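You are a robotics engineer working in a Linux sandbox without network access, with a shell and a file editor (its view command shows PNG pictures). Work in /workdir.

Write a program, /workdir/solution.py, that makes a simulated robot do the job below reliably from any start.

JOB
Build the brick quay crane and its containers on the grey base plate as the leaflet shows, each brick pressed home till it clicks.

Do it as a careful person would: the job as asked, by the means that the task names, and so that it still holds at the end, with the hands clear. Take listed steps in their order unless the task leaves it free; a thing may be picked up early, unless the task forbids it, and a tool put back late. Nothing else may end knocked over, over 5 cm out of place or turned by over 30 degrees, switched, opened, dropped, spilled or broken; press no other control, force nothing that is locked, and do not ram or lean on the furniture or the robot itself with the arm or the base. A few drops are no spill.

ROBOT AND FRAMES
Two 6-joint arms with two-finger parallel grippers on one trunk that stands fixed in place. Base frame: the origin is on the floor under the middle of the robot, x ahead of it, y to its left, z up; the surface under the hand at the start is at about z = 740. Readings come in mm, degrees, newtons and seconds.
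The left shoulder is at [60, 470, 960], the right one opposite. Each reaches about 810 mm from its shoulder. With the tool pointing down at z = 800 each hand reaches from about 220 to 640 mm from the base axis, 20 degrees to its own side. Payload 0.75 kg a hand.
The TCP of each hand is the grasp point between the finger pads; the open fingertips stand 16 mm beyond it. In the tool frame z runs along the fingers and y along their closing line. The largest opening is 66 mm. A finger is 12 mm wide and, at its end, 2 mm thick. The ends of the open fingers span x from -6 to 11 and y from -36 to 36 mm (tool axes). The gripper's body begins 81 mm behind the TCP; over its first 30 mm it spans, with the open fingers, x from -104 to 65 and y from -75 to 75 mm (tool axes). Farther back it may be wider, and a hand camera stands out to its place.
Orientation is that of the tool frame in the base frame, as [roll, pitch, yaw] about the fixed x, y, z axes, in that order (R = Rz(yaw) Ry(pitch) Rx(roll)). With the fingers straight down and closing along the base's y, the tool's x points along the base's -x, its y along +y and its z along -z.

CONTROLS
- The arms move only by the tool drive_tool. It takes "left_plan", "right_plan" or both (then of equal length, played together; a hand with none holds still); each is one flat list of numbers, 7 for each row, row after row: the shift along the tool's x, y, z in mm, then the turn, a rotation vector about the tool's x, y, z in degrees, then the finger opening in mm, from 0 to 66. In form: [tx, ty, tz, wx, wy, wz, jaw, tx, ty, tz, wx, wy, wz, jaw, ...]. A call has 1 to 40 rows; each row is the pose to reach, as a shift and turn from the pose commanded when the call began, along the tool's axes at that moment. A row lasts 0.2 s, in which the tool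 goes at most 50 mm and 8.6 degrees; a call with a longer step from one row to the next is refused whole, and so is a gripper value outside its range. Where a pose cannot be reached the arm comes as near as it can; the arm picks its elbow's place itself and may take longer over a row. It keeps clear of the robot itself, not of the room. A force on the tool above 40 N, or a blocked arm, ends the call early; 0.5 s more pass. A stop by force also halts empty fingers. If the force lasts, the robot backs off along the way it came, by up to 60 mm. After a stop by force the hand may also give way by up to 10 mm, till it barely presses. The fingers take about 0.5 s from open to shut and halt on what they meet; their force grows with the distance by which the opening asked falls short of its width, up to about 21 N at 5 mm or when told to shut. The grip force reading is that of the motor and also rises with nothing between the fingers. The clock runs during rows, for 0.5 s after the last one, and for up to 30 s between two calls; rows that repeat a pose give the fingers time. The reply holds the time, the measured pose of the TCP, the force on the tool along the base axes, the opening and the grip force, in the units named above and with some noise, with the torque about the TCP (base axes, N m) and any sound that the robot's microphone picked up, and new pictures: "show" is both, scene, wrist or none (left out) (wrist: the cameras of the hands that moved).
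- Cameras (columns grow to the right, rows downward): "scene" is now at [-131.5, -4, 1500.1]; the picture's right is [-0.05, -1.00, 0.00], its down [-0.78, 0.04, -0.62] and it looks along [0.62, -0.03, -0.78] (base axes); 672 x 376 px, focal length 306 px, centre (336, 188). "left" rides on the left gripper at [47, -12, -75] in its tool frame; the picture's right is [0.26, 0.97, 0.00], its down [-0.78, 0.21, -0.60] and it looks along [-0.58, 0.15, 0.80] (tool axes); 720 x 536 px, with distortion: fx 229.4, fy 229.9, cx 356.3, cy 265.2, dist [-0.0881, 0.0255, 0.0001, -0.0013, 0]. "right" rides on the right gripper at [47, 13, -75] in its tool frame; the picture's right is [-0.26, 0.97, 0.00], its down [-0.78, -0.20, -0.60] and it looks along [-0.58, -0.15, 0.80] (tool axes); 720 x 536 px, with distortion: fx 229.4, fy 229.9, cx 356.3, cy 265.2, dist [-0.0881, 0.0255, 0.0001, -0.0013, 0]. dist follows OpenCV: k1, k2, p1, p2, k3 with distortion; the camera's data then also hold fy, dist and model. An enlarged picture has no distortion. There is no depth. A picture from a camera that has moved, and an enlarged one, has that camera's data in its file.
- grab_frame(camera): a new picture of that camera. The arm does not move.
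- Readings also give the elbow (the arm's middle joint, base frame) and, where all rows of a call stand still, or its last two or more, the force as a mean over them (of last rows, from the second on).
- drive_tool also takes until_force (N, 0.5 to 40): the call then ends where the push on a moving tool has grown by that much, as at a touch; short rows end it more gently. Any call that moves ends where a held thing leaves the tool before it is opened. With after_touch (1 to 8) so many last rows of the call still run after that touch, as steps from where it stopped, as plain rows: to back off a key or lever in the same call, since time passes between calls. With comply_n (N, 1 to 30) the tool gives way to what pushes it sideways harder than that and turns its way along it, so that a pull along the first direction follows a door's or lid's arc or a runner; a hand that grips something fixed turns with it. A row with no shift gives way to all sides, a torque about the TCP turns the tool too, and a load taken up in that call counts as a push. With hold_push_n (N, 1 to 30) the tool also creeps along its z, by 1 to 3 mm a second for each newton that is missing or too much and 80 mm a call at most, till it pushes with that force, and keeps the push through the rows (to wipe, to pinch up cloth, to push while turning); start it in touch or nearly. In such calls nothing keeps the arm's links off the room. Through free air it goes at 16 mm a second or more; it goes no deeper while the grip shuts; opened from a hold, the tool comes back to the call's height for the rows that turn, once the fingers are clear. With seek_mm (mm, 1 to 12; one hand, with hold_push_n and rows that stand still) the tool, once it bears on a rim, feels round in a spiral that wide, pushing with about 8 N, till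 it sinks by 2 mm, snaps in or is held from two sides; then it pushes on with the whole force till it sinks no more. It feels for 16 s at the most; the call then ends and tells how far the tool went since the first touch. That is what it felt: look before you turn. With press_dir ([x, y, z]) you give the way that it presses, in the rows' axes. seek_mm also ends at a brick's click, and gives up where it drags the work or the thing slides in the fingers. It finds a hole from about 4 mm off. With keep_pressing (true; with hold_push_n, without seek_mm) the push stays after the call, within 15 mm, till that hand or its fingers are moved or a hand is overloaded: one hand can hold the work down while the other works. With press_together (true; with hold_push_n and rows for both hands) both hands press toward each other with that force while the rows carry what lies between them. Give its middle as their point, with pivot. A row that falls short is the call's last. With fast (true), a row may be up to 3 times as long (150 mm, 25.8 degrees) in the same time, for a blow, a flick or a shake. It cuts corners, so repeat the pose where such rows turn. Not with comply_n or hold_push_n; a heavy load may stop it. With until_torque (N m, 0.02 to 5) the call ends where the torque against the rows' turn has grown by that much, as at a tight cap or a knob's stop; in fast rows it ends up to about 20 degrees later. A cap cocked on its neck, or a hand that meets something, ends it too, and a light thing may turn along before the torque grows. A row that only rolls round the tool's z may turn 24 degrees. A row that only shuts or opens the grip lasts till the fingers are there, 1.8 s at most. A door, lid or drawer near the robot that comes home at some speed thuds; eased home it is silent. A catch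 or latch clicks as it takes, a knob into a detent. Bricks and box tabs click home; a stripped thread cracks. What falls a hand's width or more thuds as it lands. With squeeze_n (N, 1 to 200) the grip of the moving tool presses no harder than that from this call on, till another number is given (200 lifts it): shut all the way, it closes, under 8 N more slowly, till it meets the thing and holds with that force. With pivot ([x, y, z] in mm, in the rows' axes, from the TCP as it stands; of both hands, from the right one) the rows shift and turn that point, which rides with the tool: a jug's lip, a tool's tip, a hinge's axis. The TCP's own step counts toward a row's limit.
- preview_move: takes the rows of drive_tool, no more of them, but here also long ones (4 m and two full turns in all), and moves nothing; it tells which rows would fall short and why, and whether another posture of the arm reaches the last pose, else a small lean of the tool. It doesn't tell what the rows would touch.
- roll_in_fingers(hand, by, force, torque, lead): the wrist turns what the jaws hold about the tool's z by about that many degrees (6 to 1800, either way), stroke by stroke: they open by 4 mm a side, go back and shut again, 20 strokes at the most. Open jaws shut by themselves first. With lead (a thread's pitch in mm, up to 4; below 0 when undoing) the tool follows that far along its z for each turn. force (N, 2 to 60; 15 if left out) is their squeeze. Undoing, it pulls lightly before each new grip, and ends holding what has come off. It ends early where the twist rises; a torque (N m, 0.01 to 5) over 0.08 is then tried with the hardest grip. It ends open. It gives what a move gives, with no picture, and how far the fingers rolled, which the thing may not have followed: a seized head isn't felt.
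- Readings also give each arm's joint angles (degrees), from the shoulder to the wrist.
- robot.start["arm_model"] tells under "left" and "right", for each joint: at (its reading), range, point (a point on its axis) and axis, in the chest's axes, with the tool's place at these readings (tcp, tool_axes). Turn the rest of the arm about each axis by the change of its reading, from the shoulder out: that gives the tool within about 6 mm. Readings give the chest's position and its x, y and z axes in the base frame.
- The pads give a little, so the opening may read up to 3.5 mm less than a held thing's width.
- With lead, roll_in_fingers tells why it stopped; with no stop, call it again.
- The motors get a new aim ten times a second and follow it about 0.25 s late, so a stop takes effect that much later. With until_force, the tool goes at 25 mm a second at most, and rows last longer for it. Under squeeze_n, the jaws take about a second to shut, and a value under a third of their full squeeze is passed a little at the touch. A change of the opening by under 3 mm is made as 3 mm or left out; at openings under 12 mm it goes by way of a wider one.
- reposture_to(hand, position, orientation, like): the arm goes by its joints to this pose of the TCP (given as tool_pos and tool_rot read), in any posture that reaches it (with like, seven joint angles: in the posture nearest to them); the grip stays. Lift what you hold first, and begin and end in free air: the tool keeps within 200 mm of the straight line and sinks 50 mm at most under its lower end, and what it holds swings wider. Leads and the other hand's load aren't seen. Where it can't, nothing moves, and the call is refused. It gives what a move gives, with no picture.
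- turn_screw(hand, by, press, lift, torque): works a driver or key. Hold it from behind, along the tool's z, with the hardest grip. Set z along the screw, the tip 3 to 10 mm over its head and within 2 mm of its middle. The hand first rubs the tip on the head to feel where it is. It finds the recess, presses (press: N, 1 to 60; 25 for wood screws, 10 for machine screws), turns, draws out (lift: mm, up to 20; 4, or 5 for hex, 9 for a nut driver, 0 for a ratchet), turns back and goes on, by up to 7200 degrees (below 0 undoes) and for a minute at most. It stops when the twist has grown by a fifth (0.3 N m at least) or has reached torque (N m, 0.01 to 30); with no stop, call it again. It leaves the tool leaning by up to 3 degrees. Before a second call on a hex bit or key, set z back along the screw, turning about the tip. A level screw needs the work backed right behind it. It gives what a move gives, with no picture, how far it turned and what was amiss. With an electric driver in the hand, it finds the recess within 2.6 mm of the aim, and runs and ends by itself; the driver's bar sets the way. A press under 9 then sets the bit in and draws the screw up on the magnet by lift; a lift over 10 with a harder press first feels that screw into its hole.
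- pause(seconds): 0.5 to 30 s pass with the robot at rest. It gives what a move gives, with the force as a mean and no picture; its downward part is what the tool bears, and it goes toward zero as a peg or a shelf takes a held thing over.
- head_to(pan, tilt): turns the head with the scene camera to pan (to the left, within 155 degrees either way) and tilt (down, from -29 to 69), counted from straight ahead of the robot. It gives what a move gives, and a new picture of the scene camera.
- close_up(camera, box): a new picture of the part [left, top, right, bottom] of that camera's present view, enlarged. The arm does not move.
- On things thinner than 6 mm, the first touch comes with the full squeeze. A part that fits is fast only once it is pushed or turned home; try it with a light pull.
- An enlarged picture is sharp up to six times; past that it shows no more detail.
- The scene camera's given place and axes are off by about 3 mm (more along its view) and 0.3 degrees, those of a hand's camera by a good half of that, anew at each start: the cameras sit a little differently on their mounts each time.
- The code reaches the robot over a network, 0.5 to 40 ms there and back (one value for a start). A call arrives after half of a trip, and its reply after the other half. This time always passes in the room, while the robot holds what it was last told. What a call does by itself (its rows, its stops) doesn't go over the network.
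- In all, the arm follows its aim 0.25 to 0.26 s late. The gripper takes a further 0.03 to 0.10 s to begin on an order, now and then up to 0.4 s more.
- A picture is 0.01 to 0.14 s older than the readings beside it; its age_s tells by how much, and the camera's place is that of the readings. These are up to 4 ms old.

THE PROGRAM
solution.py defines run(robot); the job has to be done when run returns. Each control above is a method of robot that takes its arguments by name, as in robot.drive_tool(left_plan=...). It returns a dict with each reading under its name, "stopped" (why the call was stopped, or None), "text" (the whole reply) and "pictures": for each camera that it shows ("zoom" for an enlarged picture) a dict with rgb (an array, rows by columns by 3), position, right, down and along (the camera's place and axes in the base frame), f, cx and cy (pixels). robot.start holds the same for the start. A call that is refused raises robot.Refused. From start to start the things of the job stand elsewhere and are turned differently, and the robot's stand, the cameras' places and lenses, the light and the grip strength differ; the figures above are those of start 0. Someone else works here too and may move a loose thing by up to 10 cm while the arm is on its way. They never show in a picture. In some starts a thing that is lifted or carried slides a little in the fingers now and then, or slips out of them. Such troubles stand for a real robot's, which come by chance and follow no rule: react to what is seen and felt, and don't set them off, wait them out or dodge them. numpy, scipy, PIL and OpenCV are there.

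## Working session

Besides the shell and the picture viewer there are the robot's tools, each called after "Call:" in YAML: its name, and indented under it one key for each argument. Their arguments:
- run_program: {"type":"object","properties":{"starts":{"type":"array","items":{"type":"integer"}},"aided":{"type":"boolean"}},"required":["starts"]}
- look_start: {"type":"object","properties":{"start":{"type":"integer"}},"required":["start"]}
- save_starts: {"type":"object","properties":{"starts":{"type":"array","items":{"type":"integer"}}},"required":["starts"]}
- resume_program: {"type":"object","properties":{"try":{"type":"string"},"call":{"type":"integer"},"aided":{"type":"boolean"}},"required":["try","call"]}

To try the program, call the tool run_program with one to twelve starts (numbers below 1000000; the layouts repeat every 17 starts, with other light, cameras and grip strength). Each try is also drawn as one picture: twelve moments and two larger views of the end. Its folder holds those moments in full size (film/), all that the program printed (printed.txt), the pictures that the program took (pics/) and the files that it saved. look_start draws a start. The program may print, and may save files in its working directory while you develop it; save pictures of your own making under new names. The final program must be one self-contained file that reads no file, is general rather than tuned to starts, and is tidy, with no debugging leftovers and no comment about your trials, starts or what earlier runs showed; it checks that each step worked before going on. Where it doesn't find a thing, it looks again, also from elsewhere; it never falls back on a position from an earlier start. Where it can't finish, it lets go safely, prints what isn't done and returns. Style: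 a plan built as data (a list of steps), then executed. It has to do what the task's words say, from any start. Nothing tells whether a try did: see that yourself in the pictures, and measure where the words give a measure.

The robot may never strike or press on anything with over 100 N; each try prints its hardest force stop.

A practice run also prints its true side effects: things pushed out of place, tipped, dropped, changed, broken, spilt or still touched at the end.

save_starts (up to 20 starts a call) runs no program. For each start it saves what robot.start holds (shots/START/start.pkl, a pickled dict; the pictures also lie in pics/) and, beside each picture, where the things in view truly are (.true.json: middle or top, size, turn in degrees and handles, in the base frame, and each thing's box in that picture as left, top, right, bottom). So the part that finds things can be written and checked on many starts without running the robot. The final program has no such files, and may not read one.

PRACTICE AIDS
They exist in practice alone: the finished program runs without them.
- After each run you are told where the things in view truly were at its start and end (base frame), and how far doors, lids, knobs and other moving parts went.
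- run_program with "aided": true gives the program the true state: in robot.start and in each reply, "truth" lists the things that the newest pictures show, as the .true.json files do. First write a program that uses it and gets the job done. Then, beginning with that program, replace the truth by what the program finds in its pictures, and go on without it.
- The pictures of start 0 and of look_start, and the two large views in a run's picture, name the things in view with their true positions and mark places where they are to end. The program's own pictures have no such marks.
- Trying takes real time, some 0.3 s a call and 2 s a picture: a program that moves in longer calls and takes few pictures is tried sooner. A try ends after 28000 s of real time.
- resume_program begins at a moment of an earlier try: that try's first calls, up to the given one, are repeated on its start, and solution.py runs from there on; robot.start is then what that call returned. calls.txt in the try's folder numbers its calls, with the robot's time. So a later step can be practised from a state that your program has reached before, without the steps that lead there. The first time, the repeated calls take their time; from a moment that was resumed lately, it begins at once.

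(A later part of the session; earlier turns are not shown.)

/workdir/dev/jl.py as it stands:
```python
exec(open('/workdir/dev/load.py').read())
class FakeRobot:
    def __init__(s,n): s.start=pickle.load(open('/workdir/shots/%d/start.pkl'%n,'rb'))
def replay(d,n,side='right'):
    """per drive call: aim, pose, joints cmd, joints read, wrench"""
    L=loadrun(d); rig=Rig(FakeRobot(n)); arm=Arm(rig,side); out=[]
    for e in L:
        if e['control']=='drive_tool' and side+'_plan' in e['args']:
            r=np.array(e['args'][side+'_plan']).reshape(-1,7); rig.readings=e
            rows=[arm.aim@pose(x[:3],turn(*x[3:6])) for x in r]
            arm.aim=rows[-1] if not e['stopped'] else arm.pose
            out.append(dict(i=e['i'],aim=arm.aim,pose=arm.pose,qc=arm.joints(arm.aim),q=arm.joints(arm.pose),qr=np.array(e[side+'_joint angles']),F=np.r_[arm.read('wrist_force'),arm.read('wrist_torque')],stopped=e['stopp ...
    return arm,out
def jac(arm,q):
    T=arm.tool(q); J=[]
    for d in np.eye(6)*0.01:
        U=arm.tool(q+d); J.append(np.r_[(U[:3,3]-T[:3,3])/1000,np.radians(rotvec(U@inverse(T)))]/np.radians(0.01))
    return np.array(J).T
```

```bash
cd /workdir && cat src/40_arm.py src/50_hand.py
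```

```text
# ---------------------------------------------------------------------------------------------- the arms

class Trouble(Exception):
    """A step went otherwise than planned."""


class Stopped(Trouble):
    """The robot ended a move by itself."""


class Rig:
    """The robot, its newest readings and the number of clicks that it has heard."""

    def __init__(self, robot):
        self.robot, self.readings, self.clicks = robot, robot.start, 0

    def call(self, control, **arguments):
        try:
            reply = getattr(self.robot, control)(**arguments)
        except self.robot.Refused as refusal:
            raise Trouble(f"{control} was refused: {refusal}") from refusal
        if "right_tool_pos" in reply:
            self.readings = reply
        self.clicks += str(reply.get("heard")).count("click")
        return reply

    def close_up(self, camera, box):
        return Picture(self.call("close_up", camera=camera, box=[int(round(v)) for v in box])["pictures"]["zoom"])


DOWN = np.diag([-1.0, 1.0, -1.0, 1.0])          # the tool with its fingers down
UPPER_ARM_OFFSET = 11.2                         # the upper arm leans this much more than its joint reads
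ROW_TURN = 7.5
STIFFNESS = np.array([4.9, 4.9, 4.9, 2.0, 2.0, 2.0])        # N m for each degree that a joint trails its command


class Arm:
    """One arm.  Its joints are swing, shoulder, elbow, forearm roll, wrist pitch and wrist roll."""

    def __init__(self, rig, side):
        self.rig, self.side = rig, side
        start = rig.robot.start
        model = start["arm_model"][side]
        points = np.array(list(model["point"]) + [model["tcp"]]) + start["chest position"]
        self.shoulder = points[1]
        self.lengths = norm(np.diff(points[1::2], axis=0))
        self.ranges = np.delete(np.array(model["range"], float), 2, axis=0)
        self.ranges[1:3] += [[UPPER_ARM_OFFSET], [-UPPER_ARM_OFFSET]]
        self.ranges[[2, 4], 0] = 10             # keeps the elbow and the wrist from being straight
        self.errors = np.zeros(9)               # what the joints' readings and the shoulder's place are off by
        self.trail = np.zeros(6)                # how much more than foreseen the joints trail after a descent
        self.aim, self.jaw, self.anchored = self.read_pose(), self.gap, False

    def read(self, name):
        return np.array(self.rig.readings[f"{self.side}_{name}"], float)

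    def read_pose(self):
        return pose(self.read("tool_pos"), Rotation.from_euler("xyz", self.read("tool_rot"), degrees=True).as_matrix())

    @property
    def gap(self):
        return float(np.clip(self.read("finger_gap"), 0, 66))

    @property
    def joints(self):
        return self.solve(self.read_pose())

    @property
    def pose(self):
        return self.true_tool(self.joints, self.errors)

    def solve(self, tools):
        """The joints that give these poses to an arm without errors."""
        upper, fore, hand = self.lengths
        x, y, z = np.moveaxis(tools[..., :3, 3] - hand * tools[..., :3, 2] - self.shoulder, -1, 0)
        elbow = np.arccos(np.clip((x * x + y * y + z * z - upper ** 2 - fore ** 2) / (2 * upper * fore), -1, 1))
        lean = np.arctan2(np.hypot(x, y), z) - np.arctan2(fore * np.sin(elbow), upper + fore * np.cos(elbow))
        swing = np.arctan2(y, x)
        forearm = Rotation.from_euler("ZY", np.stack([swing, lean + elbow], -1).reshape(-1, 2)).inv().as_matrix()
        wrist = np.moveaxis(forearm.reshape(tools[..., :3, :3].shape) @ tools[..., :3, :3], (-2, -1), (0, 1))
        return np.degrees(np.stack([swing, lean, elbow, np.arctan2(wrist[1, 2], wrist[0, 2]),
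                                    np.arccos(np.clip(wrist[2, 2], -1, 1)), np.arctan2(wrist[2, 1], -wrist[2, 0])], -1))

    def tool(self, joints):
        upper = Rotation.from_euler("ZY", joints[:2], degrees=True).as_matrix()
        fore = upper @ turn(y=joints[2])
        hand = fore @ Rotation.from_euler("ZYZ", joints[3:], degrees=True).as_matrix()
        return pose(self.shoulder + self.lengths @ [upper[:, 2], fore[:, 2], hand[:, 2]], hand)

    def true_tool(self, joints, errors):
        return pose(errors[6:]) @ self.tool(joints + errors[:6])

    def joints_for(self, tools):
        return self.solve(pose(-self.errors[6:]) @ tools) - self.errors[:6]

    def spare(self, tools):
        """How many degrees these poses leave to the joint that is nearest its limit."""
        return (np.ptp(self.ranges, axis=1) / 2 - np.abs(self.joints_for(tools) - self.ranges.mean(1))).min(-1)

    def drawn_in(self, tool, reach=597.0):
        """The pose, shifted level toward the shoulder as far as it takes to be within reach."""
        wrist = apply(tool, (0, 0, -self.lengths[2])) - self.shoulder - self.errors[6:]
        excess = max(0.0, norm(wrist[:2]) - np.sqrt(reach ** 2 - wrist[2] ** 2))
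        return pose(-excess * wrist * (1, 1, 0) / norm(wrist[:2])) @ tool

    def line(self, first, last, count):
        """Poses along a straight line, turning the way that the wrist can."""
        places = np.linspace(first[:3, 3], last[:3, 3], count + 1)[1:]
        postures = np.linspace(self.joints_for(first), self.joints_for(last), count + 1)[1:]
        return [self.drawn_in(pose(place, self.true_tool(joints, self.errors)[:3, :3]), 602.0)
                for place, joints in zip(places, postures)]

    def jacobian(self, joints, point):
        """How a point that rides on the tool moves, in mm for each degree of each joint."""
        here = apply(self.tool(joints), point)
        return np.array([apply(self.tool(joints + step), point) - here for step in 0.01 * np.eye(6)]).T / 0.01

    def sag(self, joints):
        reach = norm((self.tool(joints)[:3, 3] - self.shoulder)[:2])
        return np.array([0, 0.16 + 0.0021 * reach, 0.3, 0, 0, 0])

    @property
    def command(self):
        return self.solve(self.aim)

    def play(self, commands):
        """Plays joint commands, one in each row."""
        for first in range(0, len(commands), 20):
            aims = np.array([self.tool(command) for command in commands[first:first + 20]])
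            rows = [np.r_[offset_of(shift), self.jaw] for shift in inverse(self.aim) @ aims]
            reply = self.rig.call("drive_tool", **{f"{self.side}_plan": np.ravel(rows).tolist()})
            self.aim = aims[-1]
            if reply["stopped"]:
                self.aim, self.anchored = self.read_pose(), False
                raise Stopped(f"the {self.side} arm stopped: {reply['stopped']}")

    def anchor(self):
        """Rows count from the robot's own last command, which is not known at the start and after a stop."""
        aim = self.tool(self.joints - self.sag(self.joints))
        self.rig.call("reposture_to", hand=self.side, position=aim[:3, 3].tolist(), like=self.read("joint angles").tolist(),
                      orientation=Rotation.from_matrix(aim[:3, :3]).as_euler("xyz", degrees=True).tolist())
        self.aim, self.anchored = aim, True

    def steps_through(self, commands, pace):
        """Rows from the present command through these ones, at most `pace` mm apart."""
        rows = [self.command]
        for command in commands:
            step = offset_of(inverse(self.tool(rows[-1])) @ self.tool(command))
            count = int(max(norm(step[:3]) / pace, norm(step[3:]) / ROW_TURN, np.abs(command - rows[-1]).max() / 12)) + 1
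            rows += list(np.linspace(rows[-1], command, count + 1)[1:])
        return rows[1:]

    def move(self, *tools, pace=40.0):
        """Takes the tool through these poses, to within a few mm."""
        if self.spare(np.array(tools)).min() < 0:
            raise Trouble(f"the {self.side} arm cannot reach that far")
        rows = self.steps_through([joints - self.sag(joints) for joints in self.joints_for(np.array(tools))], pace)
        self.play(rows + rows[-1:])
        if norm(self.pose[:3, 3] - tools[-1][:3, 3]) > 25:
            self.anchored = False
            raise Trouble(f"the {self.side} arm fell short")

    def descend(self, goal, height=25.0, lands=False):
        """Comes straight down to the goal, slowly and with each joint turning one way, so that friction repeats."""
        if self.spare(goal) < 0:
            raise Trouble(f"the {self.side} arm cannot reach that far")
        joints = self.joints_for(goal)
        rates = self.jacobian(joints, (PAD_X, 0, TIP_Z))
        ways = [np.r_[np.linalg.solve(rates[:, :3], height * UP - rates[:, 3:] @ wrist), wrist] for wrist in ((2, 2, 2), (2, -2, 2))]
        way = max(ways, key=lambda way: way[2])
        sag = self.sag(joints)
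        foreseen = sag + np.clip(way, -1, 1) * (0.17, 0.7 * sag[1], 0.45, 0.15, 0.2, 0.15)
        command = joints - foreseen - self.trail
        self.play(self.steps_through([command + way], 15) + [command + share * way for share in np.linspace(0.9, 0, 10)])
        miss = self.joints - joints
        if lands:
            miss -= way * (rates @ miss)[2] / height
        self.trail += miss * (0.45 if norm(rates @ miss) < 1.5 else 0.85)

    def press(self, force, point):
        """Pushes straight down, from where the tool rests, with a point that rides on it."""
        joints = self.joints
        torques = -force * np.degrees(self.jacobian(joints, point)[2]) / 1000
        friction = 0.7 * self.sag(joints) * (force > 0)
        rows = list(np.linspace(self.command, joints - self.sag(joints) + friction + torques / STIFFNESS, 6)[1:])
        self.play(rows + rows[-1:])

    def set_jaw(self, opening):
        self.jaw = float(opening)
        self.play([self.command] * 2)


# ---------------------------------------------------------------------------------------------- the hands' cameras

HAND_VIEW = (120, 0, 600, 357)
ERROR_SPREAD = np.array([1, 0.4, 0.5, 2, 1.2, 2, 7, 7, 3])


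class Hand(Arm):
    """An arm with its camera.  Whatever it sees standing on the table teaches it its own errors."""

    def __init__(self, rig, side):
        super().__init__(rig, side)
        self.lens = Picture(rig.robot.start["pictures"][side])
        self.given_mount = self.mount = inverse(self.read_pose()) @ self.lens.pose
        self.doubt = np.diag(ERROR_SPREAD ** 2)
        self.load = None                        # the held part, in the tool's frame
        self.practised = False

    def camera(self, picture, errors=None):
        joints = self.solve(picture.pose @ inverse(self.given_mount))
        return self.true_tool(joints, self.errors if errors is None else errors) @ self.mount

    def look(self, box=HAND_VIEW):
        return self.rig.close_up(self.side, box)

    def fingers(self):
        return finger_shape(round(self.gap)), inverse(self.mount)

    def screens(self):
        return [self.fingers()] + ([(shape_of(self.load.name), inverse(self.mount) @ self.load.pose)] if self.load else [])

    def find_mount(self, pictures):
        """Measures where the camera sits from the open fingertips."""
        tips, shifts = finger_shape(self.gap, FINGER_CUTS[:2]), []
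        for picture in pictures:
            fits = [fit_shape(picture, tips, inverse(self.given_mount) @ offset(x, y), (), (7, 4, 2, 1.2), (3, 3, 2, 0.1, 0.1, 0.1))
                    for x, y in product((-2.5, 0, 2.5), repeat=2)]
            shifts.append(inverse(max(fits, key=lambda fit: fit.score).pose)[:3, 3])
        self.mount = pose(np.median(shifts, axis=0), self.given_mount[:3, :3])

    def sensitivity(self, picture, expected):
        """How the arm's errors shift and turn a thing that is seen, along the thing's own axes."""
        seen_at = inverse(self.camera(picture)) @ expected
        return np.array([offset_of(inverse(expected) @ self.camera(picture, self.errors + step) @ seen_at)
                         for step in 0.01 * np.eye(9)]).T / 0.01

    def learn(self, picture, fit, expected):
        """A Kalman step.  A thing that has been moved still tells the table's height and tilt."""
        self.doubt += np.diag((0.015 * ERROR_SPREAD) ** 2)
        slopes = self.sensitivity(picture, expected)
        miss = offset_of(inverse(expected) @ self.camera(picture) @ fit.pose)
        for shift, spin in ((2, 0.7), (50, 20)):
            spread = slopes @ self.doubt @ slopes.T + 4 * fit.doubt + np.diag(np.square([shift, shift, 0.5, 0.25, 0.25, spin]))
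            if miss @ np.linalg.solve(spread, miss) < 20:
                gain = self.doubt @ slopes.T @ np.linalg.inv(spread)
                self.errors, self.doubt = self.errors - gain @ miss, self.doubt - gain @ slopes @ self.doubt
                return True
        return False

    def locate(self, picture, shape, expected, reach):
        """Fits a thing that stands on the table within `reach` of where it is expected; the pose is the room's."""
        screens = self.screens()
        slopes = self.sensitivity(picture, expected)
        unsure = np.sqrt(np.diag(slopes @ self.doubt @ slopes.T))
        size = np.ptp(shape.hulls[0][:, 0])
        guess = inverse(self.camera(picture)) @ expected
        guesses = [guess @ offset(z=z, rz=yaw) for z in either_way(2 * unsure[2], 250 / size)
                   for yaw in either_way(2 * unsure[5] + reach / 4, 160 / size)]
        slack = (20, 20, 1 + 2 * unsure[2], *(1 + 2 * unsure[3:5]), 10)
        fits = [fit_shape(picture, shape, found.pose, screens, slack=slack)
                for found in search_near(picture, shape, guesses, reach + 2.5 * unsure[:2].max(), screens, keep=4)]
        best = max(fits, key=lambda fit: (fit.score - 0.3) * fit.count, default=Fit(guess, 0.0, 0))
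        if best.score < FOUND or not self.learn(picture, best, expected):
            return Fit(expected, 0.0, 0)
        level = inverse(self.camera(picture)) @ standing(self.camera(picture) @ best.pose)
        best = fit_shape(picture, shape, level, screens, (2.5, 1.5, 1), (20, 20, 0.4, 0.25, 0.25, 10))
        return best._replace(pose=self.camera(picture) @ best.pose)

    def look_at_load(self):
        name, held = self.load
        pixels = self.lens.project(apply(inverse(self.mount) @ held, shape_of(name).hulls[0]))
        return self.look(np.clip([pixels.min(0) - 16, pixels.max(0) + 22], 0, self.lens.size).ravel())

    def measure_load(self):
        """Finds where the held part sits.  The pads leave it free to slide along them and to pitch."""
        if self.gap < 8:
            raise Trouble(f"the {self.load.name} has left the fingers")
        name, picture, screens = self.load.name, self.look_at_load(), [self.fingers()]
        shape, spin = shape_of(name), 3 if name == "black drum" else 0.4

        def best_fit(guesses, reach, slack):
            fits = [fit_shape(picture, shape, found.pose, screens, (6, 4, 2.5, 1.5), slack)
                    for found in search_near(picture, shape, guesses, reach, screens, keep=3, axes=(0, 2))]
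            return max(fits, key=lambda fit: fit.score, default=Fit(guesses[0], 0.0, 0))

        guess = inverse(self.mount) @ self.load.pose
        fit = best_fit([guess @ offset(y=y) for y in (-0.8, 0, 0.8)], 2.5, (2, 1, 1, 0.4, 1, spin))
        if fit.score < FOUND:
            slid = best_fit([guess @ offset(ry=pitch) for pitch in either_way(24, 3)], 12, (3, 1, 3, 0.4, 4, spin))
            fit = slid if slid.score > fit.score + 0.08 else fit
        self.load = Part(name, self.mount @ fit.pose)
        return fit


def either_way(limit, step):
    count = int(limit / step + 0.5)
    return np.arange(-count, count + 1) * step
```

```bash
cd /workdir && cat src/60_planner.py; cat dev/t12.py; cat dev/e11.py; cat dev/mk.sh; cat dev/dlog.py
```

```text
# ---------------------------------------------------------------------------------------------- choosing grasps

HOVER = 55.0
LEANS = (0, 6, -6, 12, -12, 18, -18, 24, -24, 30, -30, 36, -36, 42, -42, 48, -48)
RELAY_COST = 2.5

# A hand takes the part that stands at `source` by a grasp (the tool's pose in the part's frame) to `target`.
Carry = namedtuple("Carry", "hand source grasp target")


def opening_for(name):
    return KINDS[name].width * PITCH + 16


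def is_flat(name):
    return KINDS[name].height == PLATE


def grasps_of(name, along, rolls):
    """Grasps across the part's width, with their leans and rolls.  A flat part is taken right down at the table."""
    tip = 0.0 if is_flat(name) else 6.0
    half = (KINDS[name].height - tip) / 2
    along = 5.0 if KINDS[name].form == "slope" else along
    options = np.array(list(product((0, 180), LEANS, (0,) if is_flat(name) else rolls)))
    grasps = []
    for flip, lean, roll in options:
        height = tip + half * np.cos(np.radians(lean)) + 5.1 * np.sin(np.radians(abs(lean))) + 0.15 * abs(roll)
        grasps.append(offset(along, 0, height, rz=flip) @ offset(rx=roll) @ offset(ry=lean) @ DOWN @ offset(-PAD_X, 0, half - TIP_Z))
    return np.array(grasps), np.abs(options[:, 1]), np.abs(options[:, 2])


def turned(name, matrix, span=360):
    """The poses in which the part stands just as it does in this one."""
    return matrix @ np.array([offset(rz=yaw) for yaw in range(0, span, symmetry(name))])


def tool_costs(hand, tools, gap, ground):
    """What speaks against working at each of these poses: joints near their limits, and things in the way."""
    spare = np.minimum(hand.spare(tools), hand.spare(raised(tools, HOVER)) + 3)
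    costs = np.where(spare > 4, 0.02 * np.maximum(12 - spare, 0) ** 2, np.inf)
    usable = tools[spare > 4]
    for margin, weight, most in ((2, 0.4, 40), (8, 0.08, 10)):
        points = hand_points(gap, margin) @ usable[:, :3, :3].transpose(0, 2, 1) + usable[:, None, :3, 3]
        costs[spare > 4] += weight * np.clip(ground.depth(points), 0, most)
    return costs


def best_picks(hand, name, places, grasps, ground):
    """For each place and grasp: the least cost of taking the part, and the part's pose that goes with it."""
    sources = turned(name, places[:, None])
    costs = tool_costs(hand, sources[:, :, None] @ grasps, opening_for(name), ground)
    return costs.min(1), np.take_along_axis(sources, costs.argmin(1)[..., None, None], 1)


def free_places(name, ground, near, count=40):
    """Poses with room for the part and the fingers on the bare table, as close as may be to all the points `near`."""
    spots = np.mgrid[220:700:20, -600:500:20].reshape(2, -1).T
    spine = np.linspace(-1, 1, 9)[:, None] * np.r_[np.ptp(half_size(name)), 0, 0]
    yaws = range(0, symmetry(name), 20)
    places = []
    for yaw in yaws:
        room = ground.room[ground.cells(spots[:, None] + (spine @ turn(z=yaw).T)[:, :2])].min(1) - half_size(name)[1]
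        costs = norm(spots[:, None] - np.array(near)[:, :2]).max(1) + 4 * np.maximum(35 - room, 0)
        places += [offset(*spots[k], TABLE, rz=yaw) for k in np.argsort(costs) if room[k] > 14][:count]
    return np.array(places).reshape(-1, 4, 4)


def plan_carries(hands, step, part, plate, ground):
    """The cheapest way of a loose part to its seat, with its cost: one carry, or two by way of a free place."""
    name, gap = part.name, opening_for(part.name)
    grasps, leans, _ = grasps_of(name, studs_under(step).mean(0)[0], (0,))
    seats = turned(name, plate @ pose(seat_of(step)), 180)
    tools = seats[:, None] @ grasps
    # The camera sees more of the studs from over the plate's middle.
    outlook = norm((tools @ (47, 0, 0, 1) - plate[:, 3])[..., :2]) / 150

    def last_carries(places):
        """The cost and the carry from each place to the seat."""
        best = [(np.inf, None)] * len(places)
        for hand in hands:
            placing = tool_costs(hand, tools, gap - 4, ground) + outlook + (leans / 13) ** 2
            good = np.argsort(placing.min(0))[:len(grasps) if len(places) == 1 else 6]
            costs, sources = best_picks(hand, name, places, grasps[good], ground)
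            costs += placing.min(0)[good]
            for i, k in enumerate(costs.argmin(1)):
                if costs[i, k] < best[i][0]:
                    best[i] = costs[i, k], Carry(hand, sources[i, k], grasps[good[k]], seats[placing[:, good[k]].argmin()])
        return best

    (cost, carry), = last_carries(part.pose[None])
    carries = [carry]
    if cost > RELAY_COST + outlook.min():
        shoulders = [hand.shoulder for hand in hands]
        places = np.vstack([free_places(name, ground, near, 8) for near in (shoulders, *([s, plate[:3, 3]] for s in shoulders))])
        onward = last_carries(places)
        loose, leans, rolls = grasps_of(name, 0.0, (0, 7, -7, 14, -14))
        for hand in hands:
            (picking,), (sources,) = best_picks(hand, name, part.pose[None], loose, ground)
            picking += RELAY_COST + (leans / 30) ** 2 + (rolls / 8) ** 2
            good = np.argsort(picking)[:8]
            costs = picking[good] + tool_costs(hand, places[:, None] @ loose[good], gap, ground) + [[c] for c, _ in onward]
            i, k = np.unravel_index(costs.argmin(), costs.shape)
            if costs[i, k] < cost:
                cost, carries = costs[i, k], [Carry(hand, sources[good[k]], loose[good[k]], places[i]), onward[i][1]]
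    return cost, carries


exec(open('/workdir/dev/jl.py').read())
def one(n):
    h,t,parts=pickle.load(open('/workdir/dev/ground%d.pkl'%n,'rb')); G=Ground(h,t); parts=[Part(a,standing(b)) for a,b in parts]; P=parts.pop().pose
    if P[1,0]>0: P=P@offset(rz=180)
    rig=Rig(FakeRobot(n)); hands=[Hand(rig,s) for s in ('left','right')]; built=[Part('base plate',P)]; out=[]; t0=time.time()
    for step in PLAN:
        R=[(plan_carries(hands,step,p,P,G.with_parts(built+[q for q in parts if q is not p])),p) for p in parts if p.name==step.kind]
        (c,C),p=min(R,key=lambda r:r[0][0]); parts=[q for q in parts if q is not p]; built.append(Part(step.kind,P@pose(seat_of(step))))
        d=lambda k:'%s%s'%(k.hand.side[0].upper(),'%d'%round(tilt_of(k.grasp@DOWN)) if tilt_of(k.grasp@DOWN)>1 else '')+('r' if abs(k.grasp[2,1])>.01 else '')
        out.append(('>'.join(map(d,C)) if C[0] else 'NONE')+('(%s %.0f)'%(step.kind,c) if c>(2.6 if len(C)==1 else 6.5) else ''))
    return '%2d %.0fs '%(n,time.time()-t0)+' '.join(out)
if __name__=='__main__':
    from multiprocessing import Pool
    with Pool(2) as P:
        for r in P.imap(one,[int(a) for a in sys.argv[1:]] or range(17)): print(r)
def run(robot):
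    rig=Rig(robot); arms={s:Hand(rig,s) for s in ('left','right')}
    try:
        def line(a,G):
            A=a.pose; q0,q1=a.joints,a.joints_for(G); a.move(*[pose(A[:3,3]+s*(G[:3,3]-A[:3,3]),a.true_tool(q0+s*(q1-q0),a.errors)[:3,:3]) for s in np.linspace(0,1,5)[1:]])
        for s,a in arms.items():
            a.anchor(); line(a,offset(330,a.shoulder[1],1090)@DOWN)
        r=rig.call('head_to',pan=-6,tilt=52); wide=Picture(r['pictures']['scene']); note(wide=1,things=r.get('truth'))
        tile=wide.size*wide.f/1300; tiles=[]
        for i,j in product((-1,0,1),(-.5,.5)):
            c=wide.centre+0.97*tile*(i,j); tiles.append(rig.close_up('scene',[*(c-tile/2),*(c+tile/2)])); note(scan=1)
        t0=_time.time(); S=Survey(stitch(wide,tiles)); P=S.find_plate().pose; S.set_aside(shape_of('base plate'),P); parts=S.find_parts([s.kind for s in PLAN])+[Part('base plate',P)]
        g=S.ground().with_parts(parts); print('survey',len(parts),_time.time()-t0)
        parts=[Part(p.name,offset(*p.pose[:2,3],740,rz=yaw_of(p.pose))) for p in parts]
        a=arms['right']; pics=[]
        near=sorted(parts,key=lambda p:norm(p.pose[:2,3]-a.shoulder[:2]))
        for p,yaw in zip(near[0:8:2],(-40,50,140,0)):
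            line(a,offset(*p.pose[:2,3],850,rz=yaw)@DOWN); pics.append(a.look())
        a.find_mount(pics); print('mount',(a.mount-a.given_mount)[:3,3])
        for pic in pics:
            for p in sorted(parts,key=lambda p:norm((a.camera(pic)-p.pose)[:3,3])):
                if pic.shows(pic.project(apply(inverse(a.camera(pic))@p.pose,[0,0,10])),40):
                    t0=_time.time(); f=a.locate(pic,shape_of(p.name),p.pose,6); print('%-14s %.2f %d'%(p.name,f.score,f.count),offset_of(inverse(p.pose)@f.pose),a.errors,'%.1fs'%(_time.time()-t0))
        print('sd',np.sqrt(np.diag(a.doubt)))
        X=np.dstack(np.mgrid[:MAP_SIZE[0],:MAP_SIZE[1]])*CELL+MAP_CORNER; R=norm(X-a.shoulder[:2]); a.set_jaw(0)
        for reach,lean,side in ((380,0,0),(540,0,0),(600,25,0),(480,0,20)):
            xy=X[np.unravel_index(np.argmax(g.room*(abs(R-reach)<25)*(X[...,0]<520)*(X[...,1]>-330)),R.shape)]; az=np.degrees(np.arctan2(*(xy-a.shoulder[:2])[::-1]))
            G=offset(*xy,740,rz=az)@offset(ry=-lean,rx=side)@offset(rz=90 if side else 0)@DOWN@offset(-PAD_X,0,-TIP_Z)
            line(a,raised(a.pose,850-a.pose[2,3])); line(a,raised(G,90)); a.move(raised(G,35))
            for k in range(3): a.descend(raised(G,8)); print('free',turn(z=-az)@(a.pose-raised(G,8))[:3,3],'trail',a.trail)
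            a.descend(raised(G,-3),lands=True); q0=a.joints; c0=a.command
            def show(tag):
                Ra=turn(z=-az); note(press=(reach,lean,side),cmd=a.command,q=a.joints,tag=tag)
                print(tag,'tip',Ra@(a.pose-G)[:3,3],'lag',a.joints-a.command,'F',Ra@a.read('wrist_force'),Ra@a.read('wrist_torque'))
            show('touch'); J=np.degrees(a.jacobian(q0,(PAD_X,0,TIP_Z))[2])/1000
            try:
                for F in (5,10,15,20,25,30,15,0):
                    c=c0-F*J/np.array([4.9,4.9,4.9,2,2,2]); rows=list(np.linspace(a.command,c,4)[1:]); a.play(rows+rows[-1:]*2); show('F%d'%F)
            except Trouble as e: print(e); show('stop')
            a.move(raised(G,60))
            if not a.anchored: a.anchor()
    finally: dump(); print('.'*2600)
#!/bin/bash
# dev/mk.sh extra files... -> solution.py
cd /workdir; cat src/*.py "$@" > solution.py; python3 -m py_compile solution.py && echo ok

# ---- dev logging
import pickle as _pk, time as _time
np.set_printoptions(precision=2,suppress=True,linewidth=220)
_LOG=[]
_call0=Rig.call
def _call(self,control,**a):
    r=_call0(self,control,**a)
    e={k:v for k,v in r.items() if k not in('pictures','text')}
    e['extra']=[l for l in r['text'].split('\n') if not l.startswith(('left_','right_','chest','head pan','t:','left joints','right joints','truth','stops so far')) and 'times;' not in l]
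    if e['extra']: print('   >>',len(_LOG)+1,e['extra'])
    e['pictures']={c:{k:v for k,v in p.items() if k!='rgb'} for c,p in r.get('pictures',{}).items()}
    e['control']=control; e['args']=a; e['notes']={}
    _LOG.append(e); self.last=r
    return r
Rig.call=_call
def note(**k): _LOG[-1]['notes'].update(k)
def dump(): _pk.dump(_LOG,open('log.pkl','wb'))
def six(T): return np.r_[T[:3,3],rotvec(T)]
```

```bash
cd /workdir; ls dev; ls runs | tail -30; cat dev/load.py dev/jl.py dev/mont.py dev/t11.py dev/t9.py
```

```text
a3.py
a3b.py
dlog.py
e1.py
e10.py
e11.py
e2.py
e3.py
e4.py
e5.py
e6.py
e7.py
e8.py
e9.py
fing.py
ground0.pkl
ground1.pkl
ground10.pkl
ground11.pkl
ground12.pkl
ground13.pkl
ground14.pkl
ground15.pkl
ground16.pkl
ground2.pkl
ground3.pkl
ground4.pkl
ground5.pkl
ground6.pkl
ground7.pkl
ground8.pkl
ground9.pkl
jl.py
kin0.py
load.py
mk.sh
mont.py
t1.py
t10.py
t11.py
t12.py
t2.py
t3.py
t4.py
t5.py
t6.py
t7.py
t8.py
t9.py
xcommon.py
xlib.py
009_start10
009_start2
009_start4
010_start0
010_start14
011_start0
011_start1
011_start11
011_start3
011_start5
011_start6
011_start7
011_start8
011_start9
012_start14
013_start14
013_start3
014_start10
014_start12
014_start13
014_start14
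014_start15
014_start16
014_start2
014_start4
015_start12
015_start15
015_start2
016_start13
016_start2
import glob,sys,pickle,time,json,os
sys.path.insert(0,'/workdir/dev')
from mont import mont
for _f in sorted(glob.glob('/workdir/src/*.py')): exec(compile(open(_f).read(),_f,'exec'))
np.set_printoptions(precision=2,suppress=True,linewidth=200)
MR=pose([46.62,11.65,-76.15],turn(-25.64,-33.38,100.82))
def draw(pic,items,scale=2,screens=(),crop=None,gain=1):
    im=cv2.resize(np.clip(pic.rgb*float(gain),0,255).astype(np.uint8),None,fx=scale,fy=scale,interpolation=cv2.INTER_CUBIC); allp=[]
    for it in items:
        sh,T=it[:2]; e=visible_edges(pic,sh,T,it[2] if len(it)>2 else screens)
        px=(pic.project(apply(T,e[:,:3]))+.5)*scale-.5; allp.append(px)
        for p in px: cv2.circle(im,(int(round(p[0])),int(round(p[1]))),1 if scale>=2 else 0,(255,0,255),-1)
    if crop:
        a=np.vstack(allp); c=(a.min(0)+a.max(0))/2 if len(a) else np.array([100,100]); h=int(max(np.ptp(a,axis=0))*crop) if len(a) else 100
        im=cv2.getRectSubPix(im,(h,h),(float(int(c[0])),float(int(c[1]))))
    return im
def six(T): return np.r_[T[:3,3],rotvec(T)]
def loadrun(d):
    d=glob.glob('/workdir/runs/'+d)[0]
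    L=pickle.load(open(d+'/log.pkl','rb'))
    files=sorted(glob.glob(d+'/pics/*.png'),key=lambda f:int(os.path.basename(f).split('_')[0]))
    files=[f for f in files if not os.path.basename(f).startswith('000_')]
    k=0
    for i,e in enumerate(L):
        e['i']=i+1
        for c,p in e['pictures'].items():
            if k<len(files): e['file']=files[k]
            e['cam']=p; k+=1
    if k!=len(files): print('picture count differs',k,len(files))
    return L
def picof(e): return Picture(dict(e['cam'],rgb=cv2.imread(e['file'])[:,:,::-1]))
NAMES={'grey base plate':'base plate','red two-by-four brick':'red 2x4','blue two-by-four brick':'blue 2x4','green two-by-four brick':'green 2x4','white two-by-three brick':'white 2x3','black two-by-two brick':'black 2x2','yellow two-by-two brick':'yellow 2x2','blue two-by-two brick':'blue 2x2','red two-by-two brick':'red 2x2','clear blue two-by-two brick':'clear 2x2','yellow two-by-ten building plate':'yellow beam','black round brick':'black bollard','blue two-by-two sloped brick':'blue slope'}
def truepose(t): return pose([*t['centre'][:2],t['foot_top_z'][0]],turn(z=t['yaw']))
NAMES.update({'white two-by-two building plate':'white roof','orange round brick':'orange lamp'})
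def mosaic(d):
    L=loadrun(d); w=[e for e in L if 'wide' in e['notes']][0]
    return stitch(picof(w),[picof(e) for e in L if 'scan' in e['notes']][:6]),w['notes'].get('things') or w.get('truth')
exec(open('/workdir/dev/load.py').read())
class FakeRobot:
    def __init__(s,n): s.start=pickle.load(open('/workdir/shots/%d/start.pkl'%n,'rb'))
def replay(d,n,side='right'):
    """per drive call: aim, pose, joints cmd, joints read, wrench"""
    L=loadrun(d); rig=Rig(FakeRobot(n)); arm=Arm(rig,side); out=[]
    for e in L:
        if e['control']=='drive_tool' and side+'_plan' in e['args']:
            r=np.array(e['args'][side+'_plan']).reshape(-1,7); rig.readings=e
            rows=[arm.aim@pose(x[:3],turn(*x[3:6])) for x in r]
            arm.aim=rows[-1] if not e['stopped'] else arm.pose
            out.append(dict(i=e['i'],aim=arm.aim,pose=arm.pose,qc=arm.joints(arm.aim),q=arm.joints(arm.pose),qr=np.array(e[side+'_joint angles']),F=np.r_[arm.read('wrist_force'),arm.read('wrist_torque')],stopped=e['stopped'],rows=rows,t=e['t'],notes=e['notes']))
    return arm,out
def jac(arm,q):
    T=arm.tool(q); J=[]
    for d in np.eye(6)*0.01:
        U=arm.tool(q+d); J.append(np.r_[(U[:3,3]-T[:3,3])/1000,np.radians(rotvec(U@inverse(T)))]/np.radians(0.01))
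    return np.array(J).T
import cv2,numpy as np
def mont(ims,cols,path='/tmp/a.png',size=None,labels=None,rgb=True):
    size=size or (ims[0].shape[1],ims[0].shape[0])
    out=[]
    for i,m in enumerate(ims):
        if m.ndim==2: m=np.dstack([m]*3)
        m=cv2.resize(np.ascontiguousarray(m[:,:,::-1] if rgb else m),size,interpolation=cv2.INTER_AREA if size[0]<m.shape[1] else cv2.INTER_CUBIC)
        if labels: cv2.putText(m,str(labels[i]),(4,16),0,0.5,(0,0,0),3); cv2.putText(m,str(labels[i]),(4,16),0,0.5,(0,255,255),1)
        out.append(m)
    while len(out)%cols: out.append(out[0]*0)
    cv2.imwrite(path,np.vstack([np.hstack(out[i:i+cols]) for i in range(0,len(out),cols)]))
exec(open('/workdir/dev/t9.py').read().split("def one")[0])
ims=[]
for n in range(17):
    p,T=mosaic(RUNS[n]); s=Survey(p); parts=[Part(*a) for a in pickle.load(open('/tmp/parts%d.pkl'%n,'rb'))]
    for a in parts: s.set_aside(shape_of(a.name),a.pose)
    g=s.ground(); pickle.dump((g.heights,g.table,[tuple(a) for a in parts]),open('/workdir/dev/ground%d.pkl'%n,'wb')); g=g.with_parts(parts)
    im=cv2.applyColorMap(np.uint8(np.sqrt(np.clip(g.heights,0,280)/280)*255),cv2.COLORMAP_JET); im[g.heights==0]=0; im[g.table&(g.heights==0)]=200
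    ims.append(im[::-1,::-1])
mont(ims,4,size=(460,244),rgb=False,labels=range(17))
exec(open('/workdir/dev/load.py').read())
RUNS={n:'011_start%d'%n for n in (0,1,3,5,6,7,8,9,11)}; RUNS.update({n:'014_start%d'%n for n in (2,4,10,12,13,14,15,16)})
def one(n):
    p,T=mosaic(RUNS[n]); t0=time.time(); s=Survey(p); P=s.find_plate(); s.set_aside(shape_of('base plate'),P.pose); t1=time.time()
    names=[st.kind for st in PLAN]; R=s.find_parts(names); t2=time.time()
    acc=[tuple(r) for r in R]+[('base plate',P.pose)]
    E=[]
    for t in T:
        if t['name'] not in NAMES: continue
        nm=NAMES[t['name']]; c=[b for a,b in acc if a==nm or nm=='black bollard' and a=='black drum']
        if not c: continue
        a=min(c,key=lambda a:norm(a[:3,3]-truepose(t)[:3,3])); sy=symmetry(nm)
        E.append(np.r_[(a-truepose(t))[:2,3],((yaw_of(a)-t['yaw']+sy/2)%sy-sy/2) if 15<sy<360 else 0])
    E=np.array(E)
    im=p.rgb.copy()
    for nm,a in acc:
        q=p.project(apply(inverse(p.pose)@a,visible_edges(p,shape_of(nm),inverse(p.pose)@a)[:,:3])).round().astype(int); im[q[:,1],q[:,0]]=(255,0,255)
        cv2.putText(im,nm,tuple(int(v) for v in q.min(0)),0,.6,(255,255,0),2)
    cv2.imwrite('/tmp/s%d.png'%n,im[...,::-1]); pickle.dump(acc,open('/tmp/parts%d.pkl'%n,'wb'))
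    return '%2d t %.1f %.1f found %d dev %s last %s'%(n,t1-t0,t2-t1,len(acc),np.abs(E-np.median(E,0)).max(0),acc[-2][0])
if __name__=='__main__':
    from multiprocessing import Pool
    with Pool(2) as P:
        for r in P.imap(one,[int(a) for a in sys.argv[1:]] or range(17)): print(r)
```

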